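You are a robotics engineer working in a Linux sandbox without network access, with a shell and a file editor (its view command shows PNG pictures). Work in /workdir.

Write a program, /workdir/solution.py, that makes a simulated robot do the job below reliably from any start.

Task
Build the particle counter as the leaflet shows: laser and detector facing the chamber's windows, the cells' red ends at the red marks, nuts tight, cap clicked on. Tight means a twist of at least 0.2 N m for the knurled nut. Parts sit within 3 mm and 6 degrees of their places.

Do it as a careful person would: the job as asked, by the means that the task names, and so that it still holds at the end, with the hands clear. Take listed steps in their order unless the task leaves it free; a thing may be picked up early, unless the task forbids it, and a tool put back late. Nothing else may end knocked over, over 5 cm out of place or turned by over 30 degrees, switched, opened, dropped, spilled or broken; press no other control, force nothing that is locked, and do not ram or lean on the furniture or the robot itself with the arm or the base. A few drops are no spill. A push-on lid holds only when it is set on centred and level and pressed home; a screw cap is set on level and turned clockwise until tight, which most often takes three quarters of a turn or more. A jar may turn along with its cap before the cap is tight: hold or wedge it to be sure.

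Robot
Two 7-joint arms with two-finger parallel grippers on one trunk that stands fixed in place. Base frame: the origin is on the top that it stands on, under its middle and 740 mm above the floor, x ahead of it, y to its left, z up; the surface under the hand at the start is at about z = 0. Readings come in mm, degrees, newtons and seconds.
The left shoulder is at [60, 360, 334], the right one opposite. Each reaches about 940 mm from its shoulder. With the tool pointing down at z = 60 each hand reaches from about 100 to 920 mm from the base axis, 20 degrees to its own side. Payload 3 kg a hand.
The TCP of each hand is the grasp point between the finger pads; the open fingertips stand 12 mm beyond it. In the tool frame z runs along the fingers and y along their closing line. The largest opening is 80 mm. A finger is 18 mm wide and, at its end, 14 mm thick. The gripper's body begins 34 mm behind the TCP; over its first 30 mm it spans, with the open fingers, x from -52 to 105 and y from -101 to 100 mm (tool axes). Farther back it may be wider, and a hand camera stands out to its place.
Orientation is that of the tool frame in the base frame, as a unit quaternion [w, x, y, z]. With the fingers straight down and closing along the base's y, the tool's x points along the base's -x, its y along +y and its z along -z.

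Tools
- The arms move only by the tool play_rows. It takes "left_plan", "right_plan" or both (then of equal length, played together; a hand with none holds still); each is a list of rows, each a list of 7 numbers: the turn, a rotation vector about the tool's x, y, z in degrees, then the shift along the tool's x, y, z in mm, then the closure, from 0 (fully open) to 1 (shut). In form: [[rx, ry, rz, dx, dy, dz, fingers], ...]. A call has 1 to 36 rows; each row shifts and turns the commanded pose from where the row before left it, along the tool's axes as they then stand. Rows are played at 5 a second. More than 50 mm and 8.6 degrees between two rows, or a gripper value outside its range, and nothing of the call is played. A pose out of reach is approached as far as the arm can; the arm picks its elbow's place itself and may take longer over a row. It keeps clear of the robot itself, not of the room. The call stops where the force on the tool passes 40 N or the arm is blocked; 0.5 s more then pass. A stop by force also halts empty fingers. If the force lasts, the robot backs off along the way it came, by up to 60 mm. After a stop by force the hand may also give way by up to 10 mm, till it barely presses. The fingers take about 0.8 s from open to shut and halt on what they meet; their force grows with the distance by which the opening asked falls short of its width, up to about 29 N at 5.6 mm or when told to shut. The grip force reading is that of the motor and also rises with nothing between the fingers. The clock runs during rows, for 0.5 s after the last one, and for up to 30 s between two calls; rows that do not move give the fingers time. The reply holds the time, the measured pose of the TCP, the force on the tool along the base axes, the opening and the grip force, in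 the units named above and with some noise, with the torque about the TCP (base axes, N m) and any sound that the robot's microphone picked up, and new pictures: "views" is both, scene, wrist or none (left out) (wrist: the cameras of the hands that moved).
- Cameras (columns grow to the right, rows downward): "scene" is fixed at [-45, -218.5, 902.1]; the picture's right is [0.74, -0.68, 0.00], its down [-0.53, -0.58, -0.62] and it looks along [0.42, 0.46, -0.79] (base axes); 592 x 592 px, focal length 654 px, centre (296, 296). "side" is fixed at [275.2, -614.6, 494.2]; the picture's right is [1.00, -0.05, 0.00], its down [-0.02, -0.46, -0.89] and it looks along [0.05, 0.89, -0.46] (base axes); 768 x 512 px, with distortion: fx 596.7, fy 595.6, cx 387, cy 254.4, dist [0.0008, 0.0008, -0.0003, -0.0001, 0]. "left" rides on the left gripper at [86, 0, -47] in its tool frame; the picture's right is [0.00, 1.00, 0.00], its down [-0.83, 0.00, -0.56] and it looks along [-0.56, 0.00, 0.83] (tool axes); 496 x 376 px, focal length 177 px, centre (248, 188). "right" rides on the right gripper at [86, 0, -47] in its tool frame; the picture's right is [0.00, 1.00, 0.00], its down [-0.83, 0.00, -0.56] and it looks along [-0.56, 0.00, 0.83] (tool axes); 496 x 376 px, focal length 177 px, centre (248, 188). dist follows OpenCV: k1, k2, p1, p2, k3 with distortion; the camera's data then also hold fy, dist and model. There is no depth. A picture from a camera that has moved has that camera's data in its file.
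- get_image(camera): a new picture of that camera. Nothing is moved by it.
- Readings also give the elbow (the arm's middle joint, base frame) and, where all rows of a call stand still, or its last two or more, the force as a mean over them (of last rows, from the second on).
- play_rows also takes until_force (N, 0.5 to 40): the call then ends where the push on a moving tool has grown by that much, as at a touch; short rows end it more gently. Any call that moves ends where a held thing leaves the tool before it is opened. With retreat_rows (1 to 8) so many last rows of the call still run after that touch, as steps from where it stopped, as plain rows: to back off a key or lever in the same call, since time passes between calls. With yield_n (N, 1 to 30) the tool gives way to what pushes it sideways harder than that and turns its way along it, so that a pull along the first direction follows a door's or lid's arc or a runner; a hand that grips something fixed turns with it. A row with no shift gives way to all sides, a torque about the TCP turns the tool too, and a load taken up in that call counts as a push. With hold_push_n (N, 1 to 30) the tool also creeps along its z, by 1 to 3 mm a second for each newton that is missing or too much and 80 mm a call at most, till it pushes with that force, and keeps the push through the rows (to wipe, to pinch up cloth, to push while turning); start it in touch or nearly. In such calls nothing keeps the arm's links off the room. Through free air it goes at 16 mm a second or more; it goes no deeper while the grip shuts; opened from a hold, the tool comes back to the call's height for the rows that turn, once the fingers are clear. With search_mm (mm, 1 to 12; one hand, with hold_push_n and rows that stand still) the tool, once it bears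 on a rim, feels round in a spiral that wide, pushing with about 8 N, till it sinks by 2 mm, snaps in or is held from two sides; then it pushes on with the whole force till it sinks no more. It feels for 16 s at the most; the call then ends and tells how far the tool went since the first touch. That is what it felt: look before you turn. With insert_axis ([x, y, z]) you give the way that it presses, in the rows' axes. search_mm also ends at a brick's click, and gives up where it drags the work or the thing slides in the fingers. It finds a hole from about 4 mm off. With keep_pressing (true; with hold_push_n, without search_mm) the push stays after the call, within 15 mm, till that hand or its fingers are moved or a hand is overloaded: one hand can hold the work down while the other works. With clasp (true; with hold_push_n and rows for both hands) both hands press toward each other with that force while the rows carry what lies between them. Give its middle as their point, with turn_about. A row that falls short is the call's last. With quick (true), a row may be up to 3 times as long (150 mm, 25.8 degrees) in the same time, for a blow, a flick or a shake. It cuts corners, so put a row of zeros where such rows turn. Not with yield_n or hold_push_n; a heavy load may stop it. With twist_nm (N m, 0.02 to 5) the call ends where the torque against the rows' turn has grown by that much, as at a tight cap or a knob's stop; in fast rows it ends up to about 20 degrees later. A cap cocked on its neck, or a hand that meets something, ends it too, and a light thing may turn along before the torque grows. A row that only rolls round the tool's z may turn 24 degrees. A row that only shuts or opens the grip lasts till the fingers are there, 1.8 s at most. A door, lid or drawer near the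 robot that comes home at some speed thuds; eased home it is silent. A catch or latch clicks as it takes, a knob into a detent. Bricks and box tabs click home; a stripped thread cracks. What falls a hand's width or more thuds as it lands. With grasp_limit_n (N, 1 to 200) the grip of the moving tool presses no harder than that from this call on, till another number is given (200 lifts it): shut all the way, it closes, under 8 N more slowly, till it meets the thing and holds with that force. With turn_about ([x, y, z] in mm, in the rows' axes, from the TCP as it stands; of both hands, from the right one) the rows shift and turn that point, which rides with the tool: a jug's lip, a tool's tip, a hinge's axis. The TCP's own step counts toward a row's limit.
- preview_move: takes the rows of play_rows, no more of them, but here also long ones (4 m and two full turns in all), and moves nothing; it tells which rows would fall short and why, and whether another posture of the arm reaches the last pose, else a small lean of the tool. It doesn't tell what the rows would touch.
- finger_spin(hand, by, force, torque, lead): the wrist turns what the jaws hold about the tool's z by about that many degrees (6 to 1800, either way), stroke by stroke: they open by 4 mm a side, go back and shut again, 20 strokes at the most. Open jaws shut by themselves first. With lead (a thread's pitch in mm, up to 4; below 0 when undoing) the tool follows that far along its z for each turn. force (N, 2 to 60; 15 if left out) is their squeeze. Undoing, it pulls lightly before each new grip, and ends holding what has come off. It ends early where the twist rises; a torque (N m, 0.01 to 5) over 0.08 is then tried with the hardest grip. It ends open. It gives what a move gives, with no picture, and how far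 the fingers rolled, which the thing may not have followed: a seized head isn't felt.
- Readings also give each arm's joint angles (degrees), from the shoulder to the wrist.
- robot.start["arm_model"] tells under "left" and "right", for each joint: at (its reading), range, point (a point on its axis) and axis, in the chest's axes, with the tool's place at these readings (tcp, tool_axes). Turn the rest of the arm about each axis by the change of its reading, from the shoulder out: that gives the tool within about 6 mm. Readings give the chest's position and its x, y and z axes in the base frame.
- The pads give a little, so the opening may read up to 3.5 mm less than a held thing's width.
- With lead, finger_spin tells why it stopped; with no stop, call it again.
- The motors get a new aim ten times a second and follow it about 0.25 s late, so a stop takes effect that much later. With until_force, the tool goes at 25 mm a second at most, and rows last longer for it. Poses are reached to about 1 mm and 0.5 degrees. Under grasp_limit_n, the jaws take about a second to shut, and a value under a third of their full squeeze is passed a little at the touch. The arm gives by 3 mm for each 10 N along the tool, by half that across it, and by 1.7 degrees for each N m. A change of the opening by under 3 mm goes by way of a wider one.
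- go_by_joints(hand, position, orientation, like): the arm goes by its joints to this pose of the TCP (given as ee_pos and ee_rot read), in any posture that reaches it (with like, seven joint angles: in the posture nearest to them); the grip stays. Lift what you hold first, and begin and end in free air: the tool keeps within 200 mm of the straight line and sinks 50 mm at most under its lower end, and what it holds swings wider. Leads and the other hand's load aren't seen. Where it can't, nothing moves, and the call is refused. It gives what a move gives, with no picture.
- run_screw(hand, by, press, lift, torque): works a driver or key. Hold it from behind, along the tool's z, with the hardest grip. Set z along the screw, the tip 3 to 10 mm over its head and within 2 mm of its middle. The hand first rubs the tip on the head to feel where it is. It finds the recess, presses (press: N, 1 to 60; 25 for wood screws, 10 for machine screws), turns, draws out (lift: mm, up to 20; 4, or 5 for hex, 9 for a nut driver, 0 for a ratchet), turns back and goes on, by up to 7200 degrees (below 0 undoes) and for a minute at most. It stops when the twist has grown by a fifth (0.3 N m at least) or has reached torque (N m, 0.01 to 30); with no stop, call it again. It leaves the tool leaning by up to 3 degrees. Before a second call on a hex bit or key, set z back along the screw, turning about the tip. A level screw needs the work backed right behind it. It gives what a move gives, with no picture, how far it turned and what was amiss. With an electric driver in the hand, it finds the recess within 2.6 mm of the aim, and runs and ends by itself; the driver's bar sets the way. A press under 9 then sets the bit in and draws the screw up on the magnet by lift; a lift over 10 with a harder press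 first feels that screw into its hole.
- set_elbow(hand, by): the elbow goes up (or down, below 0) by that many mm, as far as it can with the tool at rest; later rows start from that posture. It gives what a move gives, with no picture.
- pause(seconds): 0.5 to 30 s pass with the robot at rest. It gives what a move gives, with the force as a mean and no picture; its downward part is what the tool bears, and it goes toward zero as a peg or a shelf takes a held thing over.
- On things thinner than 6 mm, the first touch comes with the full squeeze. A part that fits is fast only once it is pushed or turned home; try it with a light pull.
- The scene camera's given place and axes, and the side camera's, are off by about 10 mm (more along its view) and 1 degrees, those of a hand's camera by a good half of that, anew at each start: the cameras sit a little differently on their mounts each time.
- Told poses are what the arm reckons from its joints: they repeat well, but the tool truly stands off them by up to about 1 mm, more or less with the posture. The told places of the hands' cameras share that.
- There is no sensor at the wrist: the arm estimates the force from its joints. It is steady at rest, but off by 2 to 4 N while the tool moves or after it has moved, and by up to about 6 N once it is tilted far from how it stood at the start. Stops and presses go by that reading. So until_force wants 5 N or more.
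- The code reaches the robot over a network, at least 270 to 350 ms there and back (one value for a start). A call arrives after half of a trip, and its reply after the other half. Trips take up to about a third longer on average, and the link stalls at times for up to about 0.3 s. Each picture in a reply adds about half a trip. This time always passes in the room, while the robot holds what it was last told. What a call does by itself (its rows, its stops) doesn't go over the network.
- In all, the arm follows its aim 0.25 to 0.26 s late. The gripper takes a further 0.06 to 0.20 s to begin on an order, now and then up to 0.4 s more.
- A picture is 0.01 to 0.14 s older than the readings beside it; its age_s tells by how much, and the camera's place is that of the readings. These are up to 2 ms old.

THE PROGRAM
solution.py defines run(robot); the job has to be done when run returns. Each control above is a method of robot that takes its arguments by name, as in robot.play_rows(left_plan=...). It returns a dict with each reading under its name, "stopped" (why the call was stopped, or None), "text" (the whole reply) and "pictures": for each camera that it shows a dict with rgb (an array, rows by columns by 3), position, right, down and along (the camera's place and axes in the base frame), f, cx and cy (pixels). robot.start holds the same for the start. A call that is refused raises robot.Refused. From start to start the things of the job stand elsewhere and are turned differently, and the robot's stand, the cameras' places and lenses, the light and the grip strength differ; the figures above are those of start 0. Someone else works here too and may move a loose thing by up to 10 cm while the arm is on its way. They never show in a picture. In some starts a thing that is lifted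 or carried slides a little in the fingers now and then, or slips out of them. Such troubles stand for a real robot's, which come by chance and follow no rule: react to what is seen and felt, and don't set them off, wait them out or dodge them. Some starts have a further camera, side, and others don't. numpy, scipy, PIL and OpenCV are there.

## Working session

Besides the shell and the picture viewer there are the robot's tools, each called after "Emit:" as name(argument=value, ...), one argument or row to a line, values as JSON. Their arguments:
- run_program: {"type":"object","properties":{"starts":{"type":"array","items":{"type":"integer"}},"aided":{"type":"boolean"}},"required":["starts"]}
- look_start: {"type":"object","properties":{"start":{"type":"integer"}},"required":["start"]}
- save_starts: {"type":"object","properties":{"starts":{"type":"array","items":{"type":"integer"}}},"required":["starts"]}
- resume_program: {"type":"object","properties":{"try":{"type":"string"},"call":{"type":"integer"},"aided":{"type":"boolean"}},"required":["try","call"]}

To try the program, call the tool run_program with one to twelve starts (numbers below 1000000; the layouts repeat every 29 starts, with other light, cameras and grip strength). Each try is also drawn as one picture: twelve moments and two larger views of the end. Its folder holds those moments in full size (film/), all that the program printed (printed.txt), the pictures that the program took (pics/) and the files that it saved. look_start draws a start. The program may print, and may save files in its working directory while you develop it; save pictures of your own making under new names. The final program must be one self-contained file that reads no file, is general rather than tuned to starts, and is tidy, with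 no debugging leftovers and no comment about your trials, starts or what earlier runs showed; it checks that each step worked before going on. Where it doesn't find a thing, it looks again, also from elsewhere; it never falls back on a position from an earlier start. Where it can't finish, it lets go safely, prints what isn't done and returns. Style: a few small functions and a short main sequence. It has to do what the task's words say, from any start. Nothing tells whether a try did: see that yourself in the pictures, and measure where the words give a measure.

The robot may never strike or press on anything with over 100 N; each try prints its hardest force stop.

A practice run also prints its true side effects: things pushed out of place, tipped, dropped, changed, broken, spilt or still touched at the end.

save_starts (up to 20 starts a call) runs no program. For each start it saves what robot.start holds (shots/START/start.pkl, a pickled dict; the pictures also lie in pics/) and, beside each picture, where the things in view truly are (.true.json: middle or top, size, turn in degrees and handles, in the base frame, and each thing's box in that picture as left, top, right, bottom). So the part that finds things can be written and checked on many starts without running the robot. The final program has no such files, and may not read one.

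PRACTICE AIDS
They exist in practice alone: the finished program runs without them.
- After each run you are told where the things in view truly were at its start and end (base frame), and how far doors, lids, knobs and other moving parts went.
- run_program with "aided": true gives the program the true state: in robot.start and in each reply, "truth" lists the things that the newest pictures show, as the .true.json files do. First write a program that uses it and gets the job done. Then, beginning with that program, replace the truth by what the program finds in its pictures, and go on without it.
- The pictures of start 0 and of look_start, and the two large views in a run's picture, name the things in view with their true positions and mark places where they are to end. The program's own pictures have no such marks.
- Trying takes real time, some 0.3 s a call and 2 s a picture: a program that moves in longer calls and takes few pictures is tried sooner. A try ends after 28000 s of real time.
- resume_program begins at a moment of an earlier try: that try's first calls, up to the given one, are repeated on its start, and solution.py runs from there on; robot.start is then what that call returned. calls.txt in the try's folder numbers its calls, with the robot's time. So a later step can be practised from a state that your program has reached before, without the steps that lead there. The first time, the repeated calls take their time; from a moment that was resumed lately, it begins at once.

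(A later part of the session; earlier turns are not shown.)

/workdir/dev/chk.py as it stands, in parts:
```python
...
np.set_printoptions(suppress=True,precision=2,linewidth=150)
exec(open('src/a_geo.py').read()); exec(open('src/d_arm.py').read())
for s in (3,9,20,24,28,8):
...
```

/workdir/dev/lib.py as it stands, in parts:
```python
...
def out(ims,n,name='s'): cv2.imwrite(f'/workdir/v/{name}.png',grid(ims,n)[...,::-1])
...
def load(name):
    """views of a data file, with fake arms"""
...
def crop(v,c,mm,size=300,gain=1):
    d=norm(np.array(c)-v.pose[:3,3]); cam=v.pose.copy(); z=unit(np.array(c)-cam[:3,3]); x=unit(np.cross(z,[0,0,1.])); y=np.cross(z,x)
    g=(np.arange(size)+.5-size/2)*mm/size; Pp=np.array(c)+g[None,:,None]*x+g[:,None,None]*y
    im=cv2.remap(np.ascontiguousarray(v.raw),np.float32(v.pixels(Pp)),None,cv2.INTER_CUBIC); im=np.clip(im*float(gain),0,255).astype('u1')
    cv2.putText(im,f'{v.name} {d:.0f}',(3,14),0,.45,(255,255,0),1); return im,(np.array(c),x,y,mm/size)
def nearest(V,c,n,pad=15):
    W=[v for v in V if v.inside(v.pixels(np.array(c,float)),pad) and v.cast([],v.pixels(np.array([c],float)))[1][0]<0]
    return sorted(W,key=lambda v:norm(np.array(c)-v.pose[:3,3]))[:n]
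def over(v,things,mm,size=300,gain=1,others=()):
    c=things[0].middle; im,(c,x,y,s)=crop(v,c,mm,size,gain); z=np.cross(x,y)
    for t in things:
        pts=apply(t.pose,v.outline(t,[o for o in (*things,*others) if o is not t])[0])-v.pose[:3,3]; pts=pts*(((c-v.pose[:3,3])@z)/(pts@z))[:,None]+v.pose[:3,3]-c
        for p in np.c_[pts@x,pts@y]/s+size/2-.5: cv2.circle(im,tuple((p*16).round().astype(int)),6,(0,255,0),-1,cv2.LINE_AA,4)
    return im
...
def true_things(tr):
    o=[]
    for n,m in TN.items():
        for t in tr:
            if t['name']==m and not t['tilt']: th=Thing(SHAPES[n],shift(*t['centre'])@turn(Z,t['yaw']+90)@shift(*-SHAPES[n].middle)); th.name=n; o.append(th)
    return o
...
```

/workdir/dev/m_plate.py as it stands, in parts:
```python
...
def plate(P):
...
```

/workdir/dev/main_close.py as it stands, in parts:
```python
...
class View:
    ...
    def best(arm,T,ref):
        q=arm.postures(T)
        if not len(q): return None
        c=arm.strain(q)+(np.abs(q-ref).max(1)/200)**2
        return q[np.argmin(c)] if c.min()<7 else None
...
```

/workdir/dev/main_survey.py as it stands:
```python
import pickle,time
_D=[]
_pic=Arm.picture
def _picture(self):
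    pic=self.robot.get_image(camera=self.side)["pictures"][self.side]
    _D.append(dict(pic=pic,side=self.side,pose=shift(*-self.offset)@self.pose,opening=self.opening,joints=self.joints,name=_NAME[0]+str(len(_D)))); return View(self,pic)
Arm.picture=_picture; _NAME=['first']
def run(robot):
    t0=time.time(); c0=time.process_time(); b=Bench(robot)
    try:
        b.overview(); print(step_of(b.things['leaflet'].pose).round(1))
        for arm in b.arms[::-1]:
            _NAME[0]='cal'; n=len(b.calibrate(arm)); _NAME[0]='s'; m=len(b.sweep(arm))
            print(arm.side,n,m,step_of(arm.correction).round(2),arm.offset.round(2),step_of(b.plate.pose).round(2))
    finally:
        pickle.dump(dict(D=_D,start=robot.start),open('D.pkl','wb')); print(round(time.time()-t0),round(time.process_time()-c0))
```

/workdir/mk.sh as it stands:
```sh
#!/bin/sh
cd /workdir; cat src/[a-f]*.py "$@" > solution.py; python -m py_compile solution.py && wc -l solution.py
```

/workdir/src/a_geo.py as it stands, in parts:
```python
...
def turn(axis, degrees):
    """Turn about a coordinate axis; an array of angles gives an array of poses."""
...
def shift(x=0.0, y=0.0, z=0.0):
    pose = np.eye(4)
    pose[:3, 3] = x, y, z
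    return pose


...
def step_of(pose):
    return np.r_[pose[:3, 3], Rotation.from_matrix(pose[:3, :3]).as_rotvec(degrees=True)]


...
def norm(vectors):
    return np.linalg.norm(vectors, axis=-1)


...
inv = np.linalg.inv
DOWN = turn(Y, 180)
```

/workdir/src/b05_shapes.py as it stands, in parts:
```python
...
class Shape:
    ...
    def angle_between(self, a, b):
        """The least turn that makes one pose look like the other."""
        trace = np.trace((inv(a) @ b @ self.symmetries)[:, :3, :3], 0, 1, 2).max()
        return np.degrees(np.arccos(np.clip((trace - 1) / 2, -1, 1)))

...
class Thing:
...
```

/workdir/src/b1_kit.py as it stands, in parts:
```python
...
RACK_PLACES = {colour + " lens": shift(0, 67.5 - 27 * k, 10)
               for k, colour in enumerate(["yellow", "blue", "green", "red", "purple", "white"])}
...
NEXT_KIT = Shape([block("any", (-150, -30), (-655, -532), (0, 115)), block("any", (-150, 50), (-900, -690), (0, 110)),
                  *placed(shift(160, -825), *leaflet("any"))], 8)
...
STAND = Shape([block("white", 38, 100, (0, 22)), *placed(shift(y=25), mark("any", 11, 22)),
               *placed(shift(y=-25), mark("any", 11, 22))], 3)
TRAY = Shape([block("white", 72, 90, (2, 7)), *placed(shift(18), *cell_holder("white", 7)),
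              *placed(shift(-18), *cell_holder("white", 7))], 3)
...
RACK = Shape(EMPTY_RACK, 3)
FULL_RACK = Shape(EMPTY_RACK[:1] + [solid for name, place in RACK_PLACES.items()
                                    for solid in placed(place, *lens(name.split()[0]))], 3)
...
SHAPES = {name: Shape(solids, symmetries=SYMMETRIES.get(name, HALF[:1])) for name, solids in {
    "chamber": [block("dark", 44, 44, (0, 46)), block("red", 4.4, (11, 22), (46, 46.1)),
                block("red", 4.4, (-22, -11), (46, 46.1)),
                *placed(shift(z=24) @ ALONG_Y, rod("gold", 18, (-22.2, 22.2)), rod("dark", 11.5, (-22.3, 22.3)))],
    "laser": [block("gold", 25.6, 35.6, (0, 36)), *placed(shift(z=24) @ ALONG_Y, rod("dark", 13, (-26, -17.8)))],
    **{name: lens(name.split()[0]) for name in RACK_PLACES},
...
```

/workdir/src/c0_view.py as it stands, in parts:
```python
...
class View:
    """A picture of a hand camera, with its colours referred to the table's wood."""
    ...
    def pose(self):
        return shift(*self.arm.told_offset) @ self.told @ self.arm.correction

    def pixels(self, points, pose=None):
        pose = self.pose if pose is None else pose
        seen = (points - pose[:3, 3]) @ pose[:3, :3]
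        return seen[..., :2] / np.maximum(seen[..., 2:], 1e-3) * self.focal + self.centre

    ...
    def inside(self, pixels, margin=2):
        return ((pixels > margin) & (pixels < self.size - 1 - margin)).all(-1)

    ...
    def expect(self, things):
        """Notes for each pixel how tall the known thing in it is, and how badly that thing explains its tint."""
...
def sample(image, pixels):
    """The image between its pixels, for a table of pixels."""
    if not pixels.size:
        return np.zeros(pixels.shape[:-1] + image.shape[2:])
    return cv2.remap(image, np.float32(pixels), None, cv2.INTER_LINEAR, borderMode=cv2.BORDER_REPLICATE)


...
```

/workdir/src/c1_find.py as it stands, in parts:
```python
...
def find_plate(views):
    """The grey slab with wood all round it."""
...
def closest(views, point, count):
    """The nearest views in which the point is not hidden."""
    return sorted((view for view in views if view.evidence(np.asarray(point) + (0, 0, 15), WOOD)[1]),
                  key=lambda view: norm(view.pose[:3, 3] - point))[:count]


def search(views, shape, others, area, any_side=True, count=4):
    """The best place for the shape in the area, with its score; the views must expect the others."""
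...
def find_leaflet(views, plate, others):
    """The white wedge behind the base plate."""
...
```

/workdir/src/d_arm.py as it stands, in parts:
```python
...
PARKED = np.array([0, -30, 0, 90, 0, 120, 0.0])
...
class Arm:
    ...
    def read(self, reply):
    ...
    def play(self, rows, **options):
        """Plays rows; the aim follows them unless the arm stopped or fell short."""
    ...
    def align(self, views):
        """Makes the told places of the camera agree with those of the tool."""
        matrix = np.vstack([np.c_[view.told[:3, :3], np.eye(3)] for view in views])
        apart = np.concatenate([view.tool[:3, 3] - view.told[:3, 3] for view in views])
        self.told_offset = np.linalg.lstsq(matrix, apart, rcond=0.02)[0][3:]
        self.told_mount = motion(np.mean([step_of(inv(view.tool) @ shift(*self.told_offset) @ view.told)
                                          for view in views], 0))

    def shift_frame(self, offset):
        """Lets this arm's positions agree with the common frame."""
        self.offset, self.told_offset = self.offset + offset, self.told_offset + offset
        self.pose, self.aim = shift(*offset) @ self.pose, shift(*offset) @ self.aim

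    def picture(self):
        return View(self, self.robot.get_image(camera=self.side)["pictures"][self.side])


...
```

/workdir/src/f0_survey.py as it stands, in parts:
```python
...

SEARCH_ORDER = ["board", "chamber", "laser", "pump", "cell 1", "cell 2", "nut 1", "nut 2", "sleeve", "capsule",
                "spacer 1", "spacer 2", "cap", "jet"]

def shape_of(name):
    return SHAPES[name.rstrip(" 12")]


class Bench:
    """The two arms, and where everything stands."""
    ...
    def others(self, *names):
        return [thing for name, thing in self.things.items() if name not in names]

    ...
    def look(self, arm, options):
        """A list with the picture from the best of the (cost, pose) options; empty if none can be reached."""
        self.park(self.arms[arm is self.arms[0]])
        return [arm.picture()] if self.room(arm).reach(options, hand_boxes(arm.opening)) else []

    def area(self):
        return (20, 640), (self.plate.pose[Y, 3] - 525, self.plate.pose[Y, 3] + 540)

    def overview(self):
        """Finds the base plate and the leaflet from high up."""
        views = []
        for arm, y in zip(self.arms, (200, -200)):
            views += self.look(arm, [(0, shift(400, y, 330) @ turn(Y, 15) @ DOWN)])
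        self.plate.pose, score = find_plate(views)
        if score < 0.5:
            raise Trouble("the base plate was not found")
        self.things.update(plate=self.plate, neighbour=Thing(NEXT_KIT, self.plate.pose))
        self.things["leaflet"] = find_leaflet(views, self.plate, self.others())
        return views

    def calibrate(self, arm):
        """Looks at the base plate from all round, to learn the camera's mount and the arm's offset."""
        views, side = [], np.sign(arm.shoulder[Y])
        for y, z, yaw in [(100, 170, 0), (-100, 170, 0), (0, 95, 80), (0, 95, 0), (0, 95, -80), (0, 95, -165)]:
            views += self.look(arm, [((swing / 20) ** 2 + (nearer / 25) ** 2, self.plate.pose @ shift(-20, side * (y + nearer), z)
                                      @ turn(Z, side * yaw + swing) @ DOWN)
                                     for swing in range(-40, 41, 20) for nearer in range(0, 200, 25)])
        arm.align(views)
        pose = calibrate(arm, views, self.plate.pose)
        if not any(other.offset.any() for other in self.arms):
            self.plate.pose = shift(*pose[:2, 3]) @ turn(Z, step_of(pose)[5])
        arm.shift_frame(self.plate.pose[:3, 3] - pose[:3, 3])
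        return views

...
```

```bash
cd /workdir; cut -c1-170 runs/011_start3/calls.txt | head -60; ls runs/011_start3; python - <<'E'
exec(open('/workdir/dev/lib.py').read())
C=pickle.load(open('dev/cal.pkl','rb'))
for n in C:
    print(n,[step_of(C[n][h][1]).round(1) for h in C[n]])
E
```

```text
1 2.4 s go_by_joints
2 5.0 s go_by_joints
3 5.3 s get_image
4 7.9 s go_by_joints
5 10.4 s go_by_joints
6 10.7 s get_image
7 14.1 s go_by_joints
8 14.4 s get_image
9 16.9 s go_by_joints
10 17.2 s get_image
11 24.4 s go_by_joints
12 24.7 s get_image
13 31.8 s go_by_joints
14 32.1 s get_image
15 35.1 s go_by_joints
16 35.4 s get_image
17 38.7 s go_by_joints
18 39.0 s get_image
19 44.0 s go_by_joints
20 44.3 s get_image
21 46.7 s go_by_joints
22 47.2 s get_image
23 49.4 s go_by_joints
24 49.7 s get_image
25 52.0 s go_by_joints
26 52.4 s get_image
27 55.3 s go_by_joints
28 55.6 s get_image
29 58.8 s go_by_joints
30 62.3 s go_by_joints
31 62.6 s get_image
32 64.7 s go_by_joints
33 65.1 s get_image
34 70.3 s go_by_joints
35 70.6 s get_image
36 73.7 s go_by_joints
37 74.0 s get_image
38 77.1 s go_by_joints
39 77.4 s get_image
40 79.8 s go_by_joints
41 83.1 s go_by_joints
42 85.4 s go_by_joints
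43 87.6 s go_by_joints
44 89.6 s go_by_joints
45 91.3 s go_by_joints
46 96.6 s go_by_joints
47 98.1 s go_by_joints
48 98.5 s get_image
49 100.7 s go_by_joints
50 105.2 s go_by_joints
51 105.6 s get_image
52 108.2 s go_by_joints
53 108.6 s get_image
54 112.0 s go_by_joints
55 112.3 s get_image
56 115.1 s go_by_joints
57 116.9 s go_by_joints
58 119.0 s go_by_joints
59 120.9 s go_by_joints
60 122.5 s go_by_joints
D.pkl
calls.txt
film
film.png
pics
printed.txt
solution.py
D3 [array([-2.6,  0.8, -9.6, -0.5,  0.4,  0.3]), array([-1.3,  2. ,  4.8,  0.1,  0.3,  0.2])]
D8 [array([1.8, 0.3, 0.9, 0.2, 0.3, 0.1]), array([ 4.4,  1.6,  5.7, -0.3,  0.2, -0.3])]
D9 [array([-0.5, -5.5, -8.2,  0.1,  0.2,  0.1]), array([  6. ,  -0.1, -24.6,   0. ,   0.1,  -0. ])]
D20 [array([ 3.4, 10.7,  1.5,  0.5,  0. ,  0. ]), array([-3. ,  3.6,  2.5,  0.7, -0.1, -0. ])]
D24 [array([ 2.5,  5.4, -2.8,  0.2,  0.2,  0. ]), array([-2.5, -6.6, -2.5, -0.2, -0.2, -0.1])]
D28 [array([-5.1,  5.6, -3.3, -0.1, -0.1,  0.2]), array([-4.2,  3.4, -4.9,  0.4,  0.1,  0.1])]
S19 [array([ 1.7, -0.9,  2.9,  0.5, -0.3,  0.5]), array([ 3.2, -5.4,  4.8,  0.3,  0.5,  0.1])]
S13 [array([ 3.2,  5.9, -4.9, -0.1, -0. ,  0.2]), array([-1.6,  0.2,  3. , -0.1, -0.4,  0.2])]
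C9 [array([ 0.6, -5.9, -8. ,  0. , -0.1,  0.5]), array([  4. ,   0.9, -25.8,   0.1,   0.4,  -0.6])]
```

View /workdir/runs/011_start3/film.png

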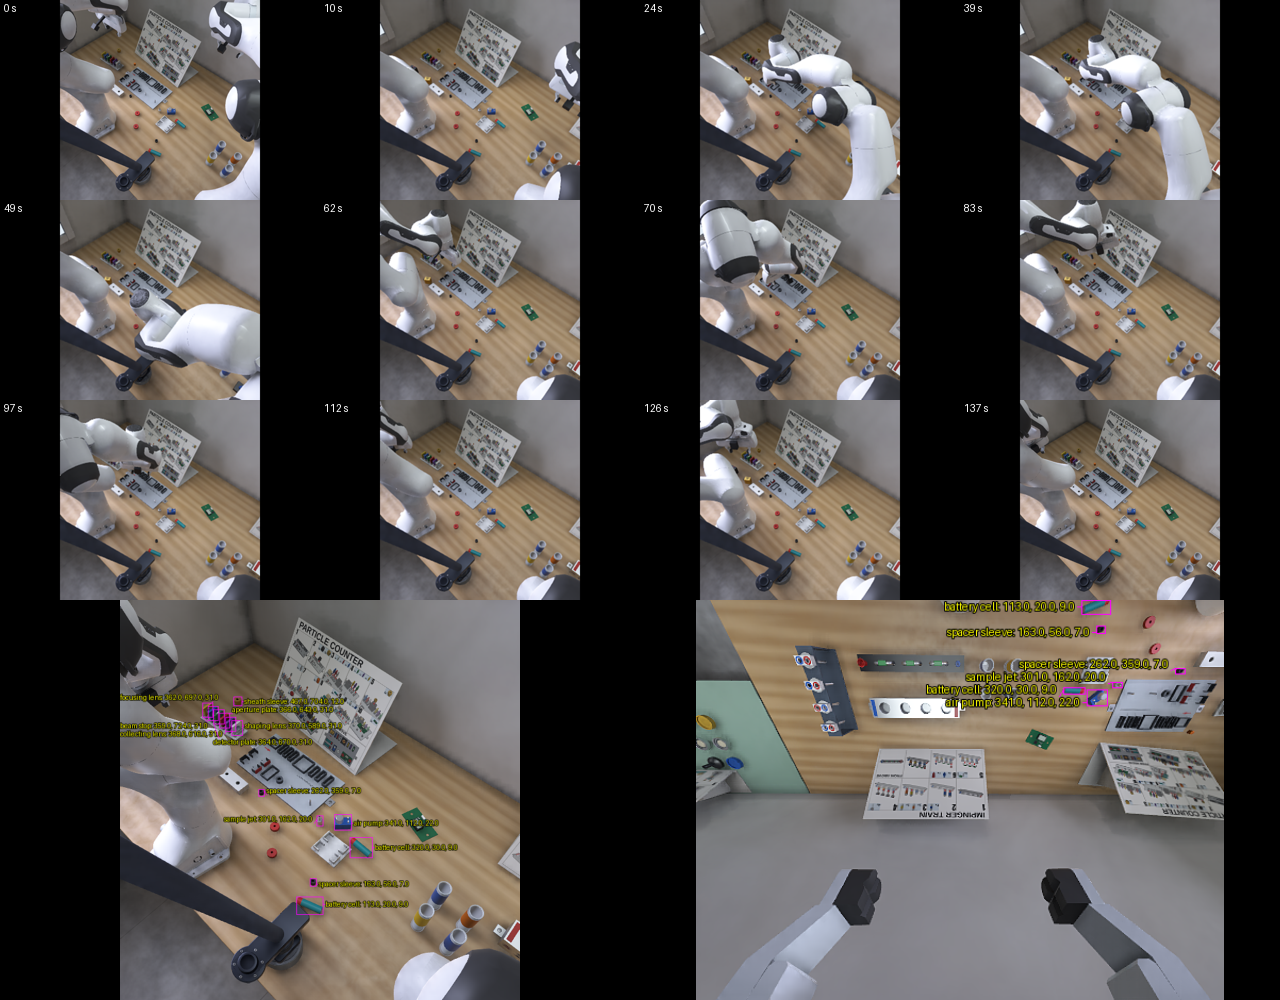

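```bash
cd /workdir; python - <<'E'
s=open('src/d_arm.py').read()
s=s.replace('''        apart = np.concatenate([view.tool[:3, 3] - view.told[:3, 3] for view in views])
''','''        apart = np.concatenate([(view.tool - view.told @ inv(self.told_mount))[:3, 3] for view in views])
''')
open('src/d_arm.py','w').write(s)
s=open('src/f0_survey.py').read()
old=s[s.index("        for y, z, yaw in [(100, 170, 0)"):s.index("        arm.align(views)")]
new='''        for y, z, yaw, lean in [(100, 170, 0, 0), (-100, 170, 0, 0), (0, 95, -80, 0), (0, 95, 0, 0), (0, 95, 80, 0),
                                (100, 130, -90, 40), (0, 95, -165, 0)]:
            views += self.look(arm, [((swing / 20) ** 2 + (nearer / 25) ** 2, self.plate.pose @ shift(-20, side * (y + nearer), z)
                                      @ turn(Z, side * yaw + swing) @ turn(Y, lean) @ DOWN)
                                     for swing in range(-40, 41, 20) for nearer in range(0, 200, 25)])
'''
s=s.replace(old,new)
open('src/f0_survey.py','w').write(s)
E
cp runs/011_start3/D.pkl dev/E3.pkl; cp runs/011_start13/D.pkl dev/E13.pkl
python - <<'E'
exec(open('/workdir/dev/lib.py').read())
for n in 'D3 D8 D9 D20 D24 D28 S19 S13 E3 E13'.split():
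    V,arms,st=load(n); print(n,[(a.bias.round(2),a.told_mount[:3,3].round(1)) for a in arms.values()])
V,arms,st=load('E3')
for v in V: print(v.name,v.arm.side,v.told[:3,3].round(),v.told[:3,2].round(2))
out([cv2.resize(v.raw,None,fx=.55,fy=.55,interpolation=cv2.INTER_AREA)[::-1,::-1] for v in V],6)
E
```

```text
D3 [(array([ 0.66, -0.63, -0.25]), array([ 85.8,   0. , -46.8])), (array([-0.02,  0.51, -0.13]), array([ 85.7,  -0. , -46. ]))]
D8 [(array([-0.84,  0.14, -1.37]), array([ 85.8,  -0.1, -45.8])), (array([ 0.43, -0.52,  0.73]), array([ 85.7,  -0. , -47. ]))]
D9 [(array([-0.88, -0.51,  0.26]), array([ 85.7,  -0.1, -47.5])), (array([ 0.59, -0.23,  1.32]), array([ 79.5,   0. , -38.5]))]
D20 [(array([-0.89, -0.64,  0.65]), array([ 89. ,   0. , -45.4])), (array([ 0.79, -0.01,  0.38]), array([ 85.8,  -0. , -46.3]))]
D24 [(array([0.77, 0.28, 0.36]), array([ 85.8,  -0.1, -47.6])), (array([-0.69,  0.45,  1.6 ]), array([ 85.8,   0. , -47.6]))]
D28 [(array([ 0.48, -0.65,  1.32]), array([ 85.7,   0. , -48.4])), (array([0.06, 0.67, 1.75]), array([ 85.8,  -0. , -47.9]))]
S19 [(array([-0.83,  0.22,  0.14]), array([ 85.8,  -0.1, -47.2])), (array([ 0.2 , -0.56,  1.19]), array([ 85.9,   0.1, -47.3]))]
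S13 [(array([0.18, 0.84, 0.55]), array([ 85.8,   0.1, -47.7])), (array([-0.53, -0.3 ,  0.88]), array([ 85.8,   0.1, -47.2]))]
E3 [(array([ 0.69, -0.77,  0.91]), array([ 85.7,   0.1, -47.9])), (array([-0.03,  0.7 ,  2.26]), array([ 85.9,   0. , -48.3]))]
E13 [(array([0.12, 0.79, 0.12]), array([ 85.8,   0. , -47.3])), (array([-0.64, -0.22,  1.5 ]), array([ 85.9,   0. , -47.8]))]
first0 left [329. 201. 398.] [ 0.33  0.   -0.94]
first1 right [ 329. -200.  396.] [ 0.33 -0.   -0.94]
cal2 right [262. 244. 216.] [ 0.56  0.   -0.83]
cal3 right [262. 369. 216.] [ 0.56 -0.   -0.83]
cal4 right [363. 428. 141.] [-0.1  -0.55 -0.83]
cal5 right [262. 343. 141.] [ 0.56  0.   -0.83]
cal6 right [333. 259. 141.] [ 0.1   0.56 -0.82]
cal7 right [431. 321. 141.] [-0.54  0.15 -0.83]
s8 right [398.  20. 265.] [ 0.26  0.   -0.97]
s9 right [ 304. -117.  265.] [ 0.09  0.24 -0.97]
s10 right [232. -27. 265.] [-0.22  0.14 -0.97]
s11 right [279. 176. 244.] [-0.39  0.24 -0.89]
s12 right [145.  81. 265.] [ 0.09  0.25 -0.96]
cal13 left [264. 451. 217.] [ 0.56 -0.   -0.83]
cal14 left [264. 251. 217.] [ 0.56 -0.   -0.83]
cal15 left [334. 267. 142.] [ 0.1   0.56 -0.83]
cal16 left [264. 351. 142.] [ 0.56  0.   -0.83]
cal17 left [335. 435. 142.] [ 0.1  -0.55 -0.83]
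cal18 left [420. 400. 142.] [-0.46 -0.32 -0.83]
s19 left [402. 683. 252.] [ 0.25 -0.   -0.97]
s20 left [309. 816. 251.] [ 0.08 -0.24 -0.97]
s21 left [256. 774. 231.] [-0.32 -0.31 -0.89]
s22 left [368. 573. 280.] [-0.54 -0.31 -0.78]
s23 left [155. 746. 241.] [ 0.05 -0.62 -0.78]
```

View /workdir/v/s.png

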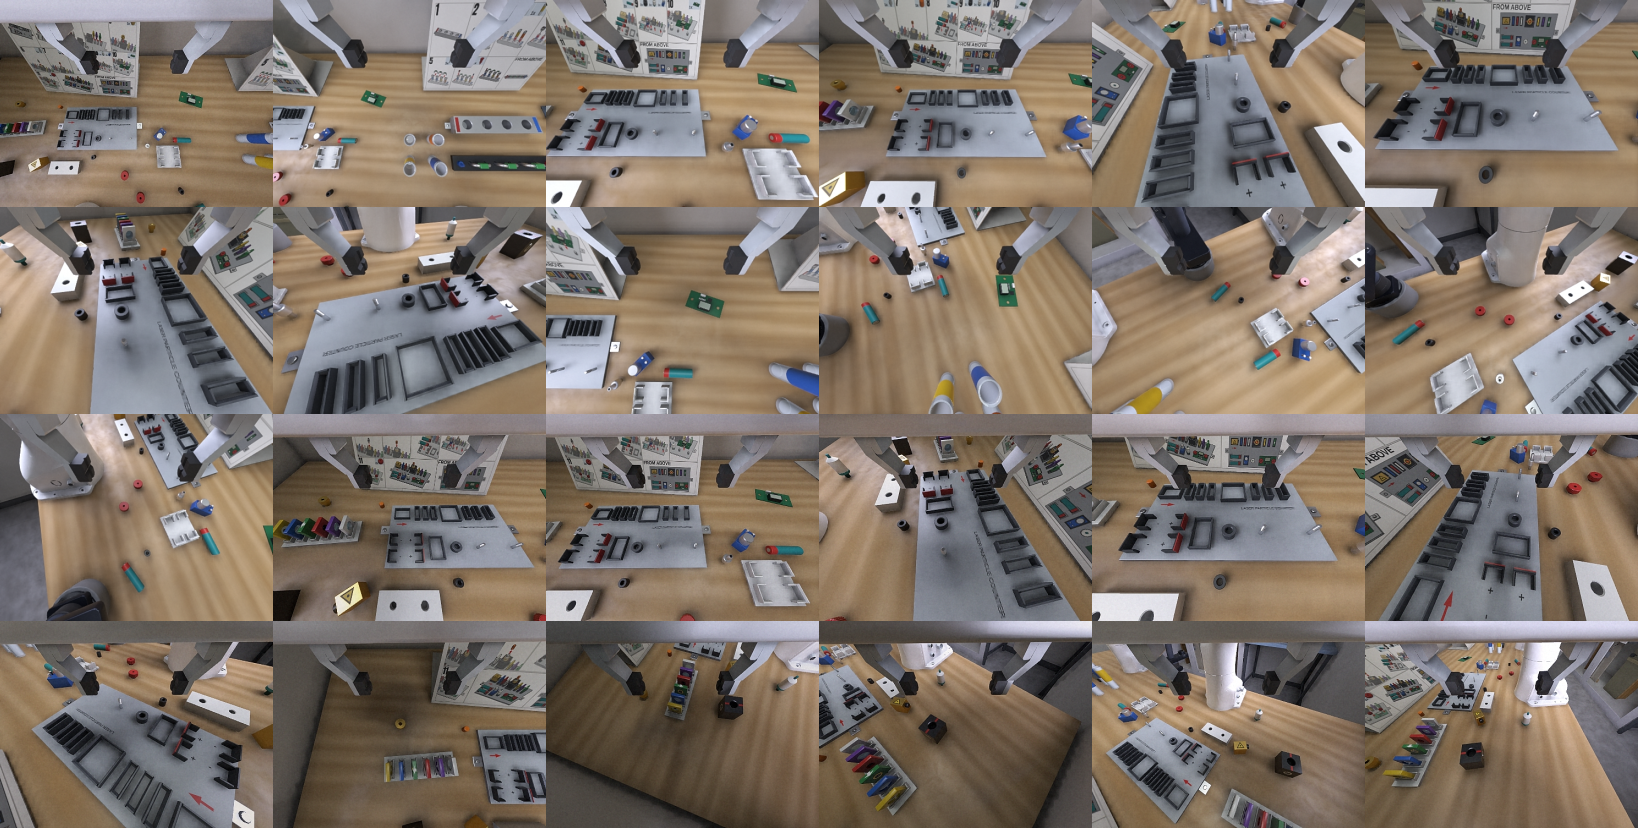

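```bash
cd /workdir; python - <<'E'
s=open('src/d_arm.py').read()
s=s.replace('''        return View(self, self.robot.get_image(camera=self.side)["pictures"][self.side])
''','''        return View(self, self.play([np.zeros(6)], views="wrist")["pictures"][self.side])
''')
open('src/d_arm.py','w').write(s)
s=open('dev/main_survey.py').read()
s=s.replace('''pic=self.robot.get_image(camera=self.side)["pictures"][self.side]''','''pic=self.play([np.zeros(6)], views="wrist")["pictures"][self.side]''')
s=s.replace("import pickle,time","import pickle,time\nnp.set_printoptions(suppress=True)")
open('dev/main_survey.py','w').write(s)
E
./mk.sh dev/main_survey.py
```

```text
1019 solution.py
```

Emit:
run_program(
  starts=[8,10,28,1,17],
  aided=true,
)

```text
start 8: the program ran to its end; ended at 121 s after 59 calls; force stops 0; side effects: none; picture: runs/012_start8/film.png
truly, at the start (base frame, mm): focusing lens middle [345.0, 428.0, 31.0], turned -79.0 degrees; aperture plate middle [356.0, 375.0, 31.0], turned -79.0 degrees; shaping lens middle [366.0, 322.0, 31.0], turned -79.0 degrees; beam stop middle [340.0, 454.0, 31.0], turned -79.0 degrees; collecting lens middle [361.0, 348.0, 31.0], turned -79.0 degrees; detector plate middle [350.0, 401.0, 31.0], turned -79.0 degrees; laser module middle [551.0, 289.0, 18.0], turned -16.0 degrees; scattering chamber middle [197.0, 283.0, 23.0], turned 51.0 degrees; sheath sleeve middle [490.0, 244.0, 12.0], turned -54.0 degrees; sample jet middle [431.0, 233.0, 20.0], turned -43.0 degrees; exhaust capsule middle [241.0, 399.0, 12.0], turned 105.0 degrees; air pump middle [65.0, -60.0, 22.0], turned 3.0 degrees; battery cell middle [116.0, -225.0, 9.0], turned -145.0 degrees; battery cell middle [282.0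, -318.0, 9.0], turned -136.0 degrees; spacer sleeve middle [128.0, 232.0, 7.0], turned 155.0 degrees; spacer sleeve middle [379.0, 263.0, 7.0], turned -66.0 degrees
truly, at the end (base frame, mm): focusing lens middle [345.0, 428.0, 31.0], turned -79.0 degrees; aperture plate middle [356.0, 375.0, 31.0], turned -79.0 degrees; shaping lens middle [366.0, 322.0, 31.0], turned -79.0 degrees; beam stop middle [340.0, 454.0, 31.0], turned -79.0 degrees; collecting lens middle [361.0, 348.0, 31.0], turned -79.0 degrees; detector plate middle [350.0, 401.0, 31.0], turned -79.0 degrees; laser module middle [551.0, 289.0, 18.0], turned -16.0 degrees; scattering chamber middle [197.0, 283.0, 23.0], turned 51.0 degrees; sheath sleeve middle [490.0, 244.0, 12.0], turned -54.0 degrees; sample jet middle [431.0, 233.0, 20.0], turned -43.0 degrees; exhaust capsule middle [241.0, 399.0, 12.0], turned 105.0 degrees; air pump middle [65.0, -60.0, 22.0], turned 3.0 degrees; battery cell middle [116.0, -225.0, 9.0], turned -145.0 degrees; battery cell middle [282.0, -318.0, 9.0], turned -136.0 degrees; spacer sleeve middle [128.0, 232.0, 7.0], turned 155.0 degrees; spacer sleeve middle [379.0, 263.0, 7.0], turned -66.0 degrees
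[503.4 -31.3   0.   -0.    0.    6.6]
right 7 5 [ 4.62  1.43  5.97 -0.28  0.1  -0.03] [ 0.    0.   -0.01] [370.44  49.79   0.     0.     0.     0.02]
left 7 5 [ 1.88 -0.75  1.81  0.17  0.25  0.14] [-0.63  0.02 -0.3 ] [370.44  49.79   0.     0.     0.     0.02]
79 5

start 10: the program ran to its end; ended at 126 s after 59 calls; force stops 0; side effects: none; picture: runs/012_start10/film.png
truly, at the start (base frame, mm): focusing lens middle [301.0, 305.0, 31.0], turned -107.0 degrees; aperture plate middle [286.0, 253.0, 31.0], turned -107.0 degrees; shaping lens middle [270.0, 201.0, 31.0], turned -107.0 degrees; beam stop middle [309.0, 330.0, 31.0], turned -107.0 degrees; collecting lens middle [278.0, 227.0, 31.0], turned -107.0 degrees; detector plate middle [293.0, 279.0, 31.0], turned -107.0 degrees; laser module middle [416.0, 368.0, 18.0], turned 19.0 degrees; scattering chamber middle [205.0, 403.0, 23.0], turned 104.0 degrees; sheath sleeve middle [114.0, 40.0, 12.0], turned -24.0 degrees; sample jet middle [397.0, 119.0, 28.0], turned -99.0 degrees; exhaust capsule middle [143.0, 214.0, 28.0], turned 55.0 degrees; air pump middle [391.0, -208.0, 22.0], turned -172.0 degrees; battery cell middle [295.0, -175.0, 14.0], turned 100.0 degrees; battery cell middle [101.0, -200.0, 16.0], turned 74.0 degrees; spacer sleeve middle [218.0, -184.0, 7.0], turned -17.0 degrees; spacer sleeve middle [289.0, -359.0, 7.0], turned 100.0 degrees
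truly, at the end (base frame, mm): focusing lens middle [301.0, 305.0, 31.0], turned -107.0 degrees; aperture plate middle [286.0, 253.0, 31.0], turned -107.0 degrees; shaping lens middle [270.0, 201.0, 31.0], turned -107.0 degrees; beam stop middle [309.0, 330.0, 31.0], turned -107.0 degrees; collecting lens middle [278.0, 227.0, 31.0], turned -107.0 degrees; detector plate middle [293.0, 279.0, 31.0], turned -107.0 degrees; laser module middle [416.0, 368.0, 18.0], turned 19.0 degrees; scattering chamber middle [205.0, 403.0, 23.0], turned 104.0 degrees; sheath sleeve middle [114.0, 40.0, 12.0], turned -24.0 degrees; sample jet middle [397.0, 119.0, 28.0], turned -99.0 degrees; exhaust capsule middle [143.0, 214.0, 28.0], turned 55.0 degrees; air pump middle [391.0, -208.0, 22.0], turned -172.0 degrees; battery cell middle [295.0, -175.0, 14.0], turned 100.0 degrees; battery cell middle [101.0, -200.0, 16.0], turned 74.0 degrees; spacer sleeve middle [218.0, -184.0, 7.0], turned -17.0 degrees; spacer sleeve middle [289.0, -359.0, 7.0], turned 100.0 degrees
[464.8 -48.7   0.   -0.    0.    3.4]
right 7 5 [  3.81   1.31 -10.47   0.14  -0.14   0.38] [ 0.    0.   -0.66] [320.94  -0.09   0.     0.     0.    -0.09]
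left 7 5 [-2.84  2.43 -1.33  0.41  0.41 -0.43] [-0.61  0.52 -0.95] [320.94  -0.09   0.     0.     0.    -0.09]
79 5

start 28: the program ran to its end; ended at 145 s after 88 calls; force stops 0; side effects: none; picture: runs/012_start28/film.png
truly, at the start (base frame, mm): focusing lens middle [371.0, 289.0, 31.0], turned -93.0 degrees; aperture plate middle [369.0, 235.0, 31.0], turned -93.0 degrees; shaping lens middle [366.0, 181.0, 31.0], turned -93.0 degrees; beam stop middle [373.0, 316.0, 31.0], turned -93.0 degrees; collecting lens middle [367.0, 208.0, 31.0], turned -93.0 degrees; detector plate middle [370.0, 262.0, 31.0], turned -93.0 degrees; laser module middle [107.0, -51.0, 18.0], turned -146.0 degrees; scattering chamber middle [288.0, 315.0, 23.0], turned 19.0 degrees; sheath sleeve middle [272.0, 141.0, 12.0], turned 131.0 degrees; sample jet middle [251.0, -55.0, 20.0], turned -65.0 degrees; exhaust capsule middle [436.0, -76.0, 35.0], turned 147.0 degrees; air pump middle [296.0, -444.0, 22.0], turned 92.0 degrees; battery cell middle [343.0, -379.0, 9.0], turned 126.0 degrees; battery cell middle [312.0, -242.0, 9.0], turned -40.0 degrees; spacer sleeve middle [208.0, -132.0, 7.0], turned 39.0 degrees; spacer sleeve middle [401.0, -239.0, 7.0], turned 176.0 degrees
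truly, at the end (base frame, mm): focusing lens middle [371.0, 289.0, 31.0], turned -93.0 degrees; aperture plate middle [369.0, 235.0, 31.0], turned -93.0 degrees; shaping lens middle [366.0, 181.0, 31.0], turned -93.0 degrees; beam stop middle [373.0, 316.0, 31.0], turned -93.0 degrees; collecting lens middle [367.0, 208.0, 31.0], turned -93.0 degrees; detector plate middle [370.0, 262.0, 31.0], turned -93.0 degrees; laser module middle [107.0, -51.0, 18.0], turned -146.0 degrees; scattering chamber middle [288.0, 315.0, 23.0], turned 19.0 degrees; sheath sleeve middle [272.0, 141.0, 12.0], turned 131.0 degrees; sample jet middle [251.0, -55.0, 20.0], turned -65.0 degrees; exhaust capsule middle [436.0, -76.0, 35.0], turned 147.0 degrees; air pump middle [296.0, -444.0, 22.0], turned 92.0 degrees; battery cell middle [343.0, -379.0, 9.0], turned 126.0 degrees; battery cell middle [312.0, -242.0, 9.0], turned -40.0 degrees; spacer sleeve middle [208.0, -132.0, 7.0], turned 39.0 degrees; spacer sleeve middle [401.0, -239.0, 7.0], turned 176.0 degrees
[517.8 -66.5  -0.   -0.    0.    0.7]
right 7 5 [-3.67  3.87 -5.64  0.36 -0.11  0.29] [0.   0.   0.15] [370.9  -50.17   0.     0.     0.    -0.06]
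left 7 5 [-5.01  5.82 -4.16 -0.12 -0.09  0.26] [-0.15 -0.24 -0.3 ] [370.9  -50.17   0.     0.     0.    -0.06]
94 5

start 1: the program ran to its end; ended at 154 s after 92 calls; force stops 0; side effects: none; picture: runs/012_start1/film.png
truly, at the start (base frame, mm): focusing lens middle [357.0, 592.0, 31.0], turned -100.0 degrees; aperture plate middle [348.0, 539.0, 31.0], turned -100.0 degrees; shaping lens middle [338.0, 486.0, 31.0], turned -100.0 degrees; beam stop middle [362.0, 619.0, 31.0], turned -100.0 degrees; collecting lens middle [343.0, 512.0, 31.0], turned -100.0 degrees; detector plate middle [352.0, 565.0, 31.0], turned -100.0 degrees; laser module middle [147.0, 553.0, 18.0], turned 123.0 degrees; scattering chamber middle [263.0, 698.0, 23.0], turned -64.0 degrees; sheath sleeve middle [495.0, 518.0, 12.0], turned -45.0 degrees; sample jet middle [367.0, 132.0, 28.0], turned -106.0 degrees; exhaust capsule middle [197.0, 256.0, 28.0], turned -104.0 degrees; air pump middle [537.0, -17.0, 22.0], turned 116.0 degrees; battery cell middle [113.0, 116.0, 9.0], turned 90.0 degrees; battery cell middle [361.0, 36.0, 9.0], turned -156.0 degrees; spacer sleeve middle [428.0, 30.0, 7.0], turned 14.0 degrees; spacer sleeve middle [463.0, 95.0, 7.0], turned 55.0 degrees
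truly, at the end (base frame, mm): focusing lens middle [357.0, 592.0, 31.0], turned -100.0 degrees; aperture plate middle [348.0, 539.0, 31.0], turned -100.0 degrees; shaping lens middle [338.0, 486.0, 31.0], turned -100.0 degrees; beam stop middle [362.0, 619.0, 31.0], turned -100.0 degrees; collecting lens middle [343.0, 512.0, 31.0], turned -100.0 degrees; detector plate middle [352.0, 565.0, 31.0], turned -100.0 degrees; laser module middle [147.0, 553.0, 18.0], turned 123.0 degrees; scattering chamber middle [263.0, 698.0, 23.0], turned -64.0 degrees; sheath sleeve middle [495.0, 518.0, 12.0], turned -45.0 degrees; sample jet middle [367.0, 132.0, 28.0], turned -106.0 degrees; exhaust capsule middle [197.0, 256.0, 28.0], turned -104.0 degrees; air pump middle [537.0, -17.0, 22.0], turned 116.0 degrees; battery cell middle [113.0, 116.0, 9.0], turned 90.0 degrees; battery cell middle [361.0, 36.0, 9.0], turned -156.0 degrees; spacer sleeve middle [428.0, 30.0, 7.0], turned 14.0 degrees; spacer sleeve middle [463.0, 95.0, 7.0], turned 55.0 degrees
[524.4 267.9   0.    0.    0.   -2.1]
right 7 5 [  3.52  -1.64 -13.7    0.38   0.52   0.32] [ 0.    0.   -0.29] [371.59 249.73   0.     0.     0.    -0.03]
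left 6 5 [-4.41  1.38  2.28  0.53  0.22 -0.64] [ 0.38 -0.26  0.06] [371.59 249.73   0.     0.     0.    -0.03]
94 5

start 17: the program ran to its end; ended at 140 s after 89 calls; force stops 0; side effects: none; picture: runs/012_start17/film.png
truly, at the start (base frame, mm): focusing lens middle [307.0, 302.0, 31.0], turned -95.0 degrees; aperture plate middle [303.0, 248.0, 31.0], turned -95.0 degrees; shaping lens middle [298.0, 195.0, 31.0], turned -95.0 degrees; beam stop middle [309.0, 329.0, 31.0], turned -95.0 degrees; collecting lens middle [301.0, 222.0, 31.0], turned -95.0 degrees; detector plate middle [305.0, 275.0, 31.0], turned -95.0 degrees; laser module middle [215.0, -36.0, 18.0], turned -159.0 degrees; scattering chamber middle [210.0, 323.0, 23.0], turned 29.0 degrees; sheath sleeve middle [524.0, 197.0, 12.0], turned -93.0 degrees; sample jet middle [449.0, -110.0, 28.0], turned -4.0 degrees; exhaust capsule middle [413.0, -148.0, 37.0], turned 71.0 degrees; air pump middle [539.0, -322.0, 22.0], turned 64.0 degrees; battery cell middle [363.0, -318.0, 9.0], turned 12.0 degrees; battery cell middle [342.0, -396.0, 9.0], turned 58.0 degrees; spacer sleeve middle [375.0, 195.0, 7.0], turned 154.0 degrees; spacer sleeve middle [270.0, 143.0, 7.0], turned 117.0 degrees
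truly, at the end (base frame, mm): focusing lens middle [307.0, 302.0, 31.0], turned -95.0 degrees; aperture plate middle [303.0, 248.0, 31.0], turned -95.0 degrees; shaping lens middle [298.0, 195.0, 31.0], turned -95.0 degrees; beam stop middle [309.0, 329.0, 31.0], turned -95.0 degrees; collecting lens middle [301.0, 222.0, 31.0], turned -95.0 degrees; detector plate middle [305.0, 275.0, 31.0], turned -95.0 degrees; laser module middle [215.0, -36.0, 18.0], turned -159.0 degrees; scattering chamber middle [210.0, 323.0, 23.0], turned 29.0 degrees; sheath sleeve middle [524.0, 197.0, 12.0], turned -93.0 degrees; sample jet middle [449.0, -110.0, 28.0], turned -4.0 degrees; exhaust capsule middle [413.0, -148.0, 37.0], turned 71.0 degrees; air pump middle [539.0, -322.0, 22.0], turned 64.0 degrees; battery cell middle [363.0, -318.0, 9.0], turned 12.0 degrees; battery cell middle [342.0, -396.0, 9.0], turned 58.0 degrees; spacer sleeve middle [375.0, 195.0, 7.0], turned 154.0 degrees; spacer sleeve middle [270.0, 143.0, 7.0], turned 117.0 degrees
[525.5 -46.7   0.    0.    0.   -0.1]
right 7 5 [-4.69  3.29 -2.3  -0.   -0.28  0.05] [ 0.    0.   -0.27] [371.21 -49.6    0.     0.     0.    -0.01]
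left 7 5 [-3.1   0.53 -5.16  0.35 -0.73 -0.52] [-0.01  0.42 -0.  ] [371.21 -49.6    0.     0.     0.    -0.01]
93 5
```

```bash
cd /workdir; for n in 8 10 28 1 17; do cp runs/012_start$n/D.pkl dev/E$n.pkl; done
cat > dev/off.py <<'E'
exec(open('/workdir/dev/lib.py').read())
for f in sorted(glob.glob('/workdir/src/f*.py')): exec(compile(open(f).read(),f,'exec'),globals())
class FakeRobot:
    def __init__(s,start): s.start=start
def offline(n):
    """Bench and views of a recorded survey"""
    F=pickle.load(open(f'/workdir/dev/{n}.pkl','rb')); b=Bench(FakeRobot(F['start'])); A={a.side:a for a in b.arms}; V=[]
    for d in F['D']:
        a=A[d['side']]; a.pose=d['pose']; a.opening=d['opening']; v=View(a,d['pic']); v.name=d['name']; v.raw=d['pic']['rgb']; V.append(v)
    b.plate.pose,_=find_plate(V[:2]); first=True
    for a in b.arms[::-1]:
        W=[v for v in V if v.arm is a and v.name[:3]=='cal']; a.align(W); pose=calibrate(a,W,b.plate.pose)
        if first: b.plate.pose=shift(*pose[:2,3])@turn(Z,step_of(pose)[5]); first=False
        a.shift_frame(b.plate.pose[:3,3]-pose[:3,3]); a.joints=PARKED
    b.things.update(plate=b.plate,neighbour=Thing(NEXT_KIT,b.plate.pose))
    b.things['leaflet']=find_leaflet(V[:2],b.plate,b.others())
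    return b,V,F['start']['truth']
def mosaic(V,y0,z=8,s=1.0):
    x,y=np.meshgrid(np.arange(680,-20,-s),np.arange(y0+600,y0-600,-s),indexing='ij'); P=np.stack([x,y,0*x+z],-1); best=np.full(x.shape,1e9); im=np.zeros(x.shape+(3,),'u1')
    for v in V:
        px=v.pixels(P); c,r=np.moveaxis(np.int32(px.clip(0,v.size-1)+.5),-1,0); d=norm(P-v.pose[:3,3]); q=d*(d/v.pose[2,3])**2
        ok=v.inside(px)&(v.tops[r,c]<900)&(q<best); im[ok]=sample(v.raw,px)[ok]; best[ok]=q[ok]
    return im
E
cat > dev/t9.py <<'E'
exec(open('/workdir/dev/off.py').read())
for n in sys.argv[1:]:
    b,V,tr=offline(n); t0=time.time(); TT=true_things(tr); txt=[]; ims=[]
    b.find_all(V)
    for name,th in b.things.items():
        if name in('post','left','right','plate','neighbour','leaflet'): continue
        e=[(norm(o.middle-th.middle),th.shape.angle_between(o.pose,th.pose)) for o in TT if o.name==name.rstrip(' 12')]
        if 'lens' in name and name[0] not in 'wy': continue
        sp=getattr(th,'support',(0,0))
        txt.append(f'{name} {sp[0]:.2f}/{sp[1]:.2f}'+(' e%.1f %.0f'%min(e) if e and (min(e)[0]>1.5 or min(e)[1]>4) else ''))
        ims.append(over(closest(V,th.middle,1)[0] if closest(V,th.middle,1) else nearest(V,th.middle,1)[0],[th],2.4*th.shape.radius+15,150,1.2,b.others(name)))
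    print(n,'%.0fs'%(time.time()-t0),' | '.join(txt)); out(ims,10,n)
E
cat >> src/f0_survey.py <<'E'
    def find_all(self, views):
        for name, shape in [("rack", FULL_RACK), *[(name, shape_of(name)) for name in SEARCH_ORDER]]:
            for view in views:
                view.expect(self.others())
            score, thing = search(views, shape, self.others(), self.area(), name in ("jet", "capsule"))
            if thing:
                self.things[name] = thing
            if name == "rack":
                thing.shape = RACK
                self.things.update({lens: Thing(SHAPES[lens], thing.pose @ place) for lens, place in RACK_PLACES.items()})


E
python - <<'E'
s=open('/workdir/src/f0_survey.py').read()
s=s.replace('''"nut 2", "sleeve", "capsule",
                "spacer 1",''','''"nut 2", "sleeve", "stand", "tray",
                "capsule", "spacer 1",''').replace('return SHAPES[name.rstrip(" 12")]','return {"stand": STAND, "tray": TRAY, **SHAPES}[name.rstrip(" 12")]').replace("        return views\n\n\n    def find_all","        return views\n\n    def find_all")
open('/workdir/src/f0_survey.py','w').write(s)
E
(python dev/t9.py E8 E10 E28 E3 & python dev/t9.py E1 E17 E13; wait)
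```

```text
E1 21s rack 0.71/0.39 | yellow lens 0.00/0.00 e2.1 0 | white lens 0.00/0.00 e2.1 0 | board 0.56/0.54 | chamber 0.36/0.25 e0.7 90 | laser 0.51/0.43 e9.2 179 | pump 0.69/0.57 | cell 1 0.65/0.73 | cell 2 0.71/0.67 e261.8 115 | nut 1 0.74/0.55 | nut 2 0.74/0.54 | sleeve 0.81/0.51 e0.7 4 | stand 0.61/0.52 | tray 0.84/0.34 | capsule 0.69/0.61 | spacer 1 0.41/0.81 | spacer 2 0.37/0.83 e1.2 6 | cap 0.70/0.71 | jet 0.51/0.12 e274.3 90
E17 21s rack 0.80/0.41 | yellow lens 0.00/0.00 e2.6 0 | white lens 0.00/0.00 e2.3 0 | board 0.66/0.58 | chamber 0.57/0.65 | laser 0.73/0.56 | pump 0.71/0.59 | cell 1 0.81/0.79 | cell 2 0.80/0.79 | nut 1 0.78/0.53 | nut 2 0.75/0.54 | sleeve 0.71/0.54 | stand 0.82/0.60 | tray 0.85/0.35 | capsule 0.37/0.32 e1.8 1 | spacer 1 0.51/0.73 | spacer 2 0.36/0.87 | cap 0.76/0.86 | jet 0.59/0.41
E13 22s rack 0.04/0.10 | yellow lens 0.00/0.00 e32.1 5 | white lens 0.00/0.00 e30.7 5 | board 0.62/0.55 | chamber 0.37/0.64 | laser 0.60/0.54 | pump 0.76/0.54 | cell 1 0.77/0.69 | cell 2 0.81/0.37 e7.6 2 | nut 1 0.59/0.54 | nut 2 0.58/0.43 | sleeve 0.53/0.44 | stand 0.73/0.54 | tray 0.78/0.30 | capsule 0.73/0.58 | spacer 1 0.39/0.61 | spacer 2 0.20/0.69 e0.6 5 | cap 0.55/0.71 | jet 0.63/0.33
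E8 22s rack 0.16/0.15 | yellow lens 0.00/0.00 e143.8 2 | white lens 0.00/0.00 e125.8 2 | board 0.57/0.47 | chamber 0.34/0.56 | laser 0.82/0.52 | pump 0.87/0.55 | cell 1 0.76/0.67 | cell 2 0.70/0.64 | nut 1 0.73/0.56 | nut 2 0.76/0.51 | sleeve 0.77/0.51 | stand 0.85/0.40 | tray 0.90/0.27 | capsule 0.72/0.56 | spacer 1 0.41/0.76 e0.5 7 | spacer 2 0.26/0.73 | cap 0.52/0.66 | jet 0.44/0.41
E10 22s rack 0.05/0.10 | yellow lens 0.00/0.00 e555.9 15 | white lens 0.00/0.00 e548.1 15 | board 0.60/0.55 | chamber 0.37/0.48 e3.5 0 | laser 0.58/0.43 e2.3 0 | pump 0.83/0.54 | cell 1 0.73/0.45 e7.5 1 | cell 2 0.66/0.48 e197.0 23 | nut 1 0.82/0.52 | nut 2 0.73/0.46 | sleeve 0.35/0.48 e0.9 5 | stand 0.88/0.46 | tray 0.54/0.38 | capsule 0.66/0.47 | spacer 1 0.42/0.74 | spacer 2 0.29/0.70 e0.9 6 | cap 0.79/0.67 | jet 0.57/0.37
E28 24s rack 0.02/0.20 | yellow lens 0.00/0.00 e188.2 0 | white lens 0.00/0.00 e82.0 0 | board 0.50/0.55 | chamber 0.41/0.49 | laser 0.77/0.58 | pump 0.79/0.52 | cell 1 0.76/0.71 | cell 2 0.72/0.70 | nut 1 0.71/0.56 | nut 2 0.64/0.49 | sleeve 0.46/0.30 e1.2 5 | stand 0.79/0.55 | tray 0.85/0.33 | capsule 0.38/0.22 | spacer 1 0.29/0.71 e0.6 5 | spacer 2 0.18/0.65 e0.3 6 | cap 0.77/0.79 | jet 0.74/0.18 e237.5 90
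E3 23s rack 0.28/0.05 | yellow lens 0.00/0.00 e231.7 11 | white lens 0.00/0.00 e209.9 11 | board 0.61/0.61 | chamber 0.43/0.58 | laser 0.76/0.27 e14.9 65 | pump 0.79/0.55 | cell 1 0.81/0.72 | cell 2 0.60/0.75 | nut 1 0.72/0.52 | nut 2 0.70/0.51 | sleeve 0.70/0.55 | stand 0.48/0.23 | tray 0.87/0.29 | capsule 0.39/0.53 e1.6 7 | spacer 1 0.61/0.64 | spacer 2 0.26/0.77 | cap 0.77/0.82 | jet 0.57/0.31 e0.8 180
```

```bash
cd /workdir; cat > dev/t10.py <<'E'
exec(open('/workdir/dev/off.py').read())
ims=[]
for n,c in [('E1',(367,132,28)),('E28',(251,-55,20)),('E3',(301,162,20)),('E28',(436,-76,35)),('E17',(413,-148,37))]:
    b,V,tr=offline(n)
    ims+=[crop(v,c,90,200,1.1)[0] for v in nearest(V,c,8)]
    print(n,[ (t['name'],t['tilt']) for t in tr if t['tilt']])
out(ims,8)
E
python dev/t10.py
```

```text
E1 [('battery cell', 147)]
E28 [('exhaust capsule', 20)]
E3 []
E28 [('exhaust capsule', 20)]
E17 []
```

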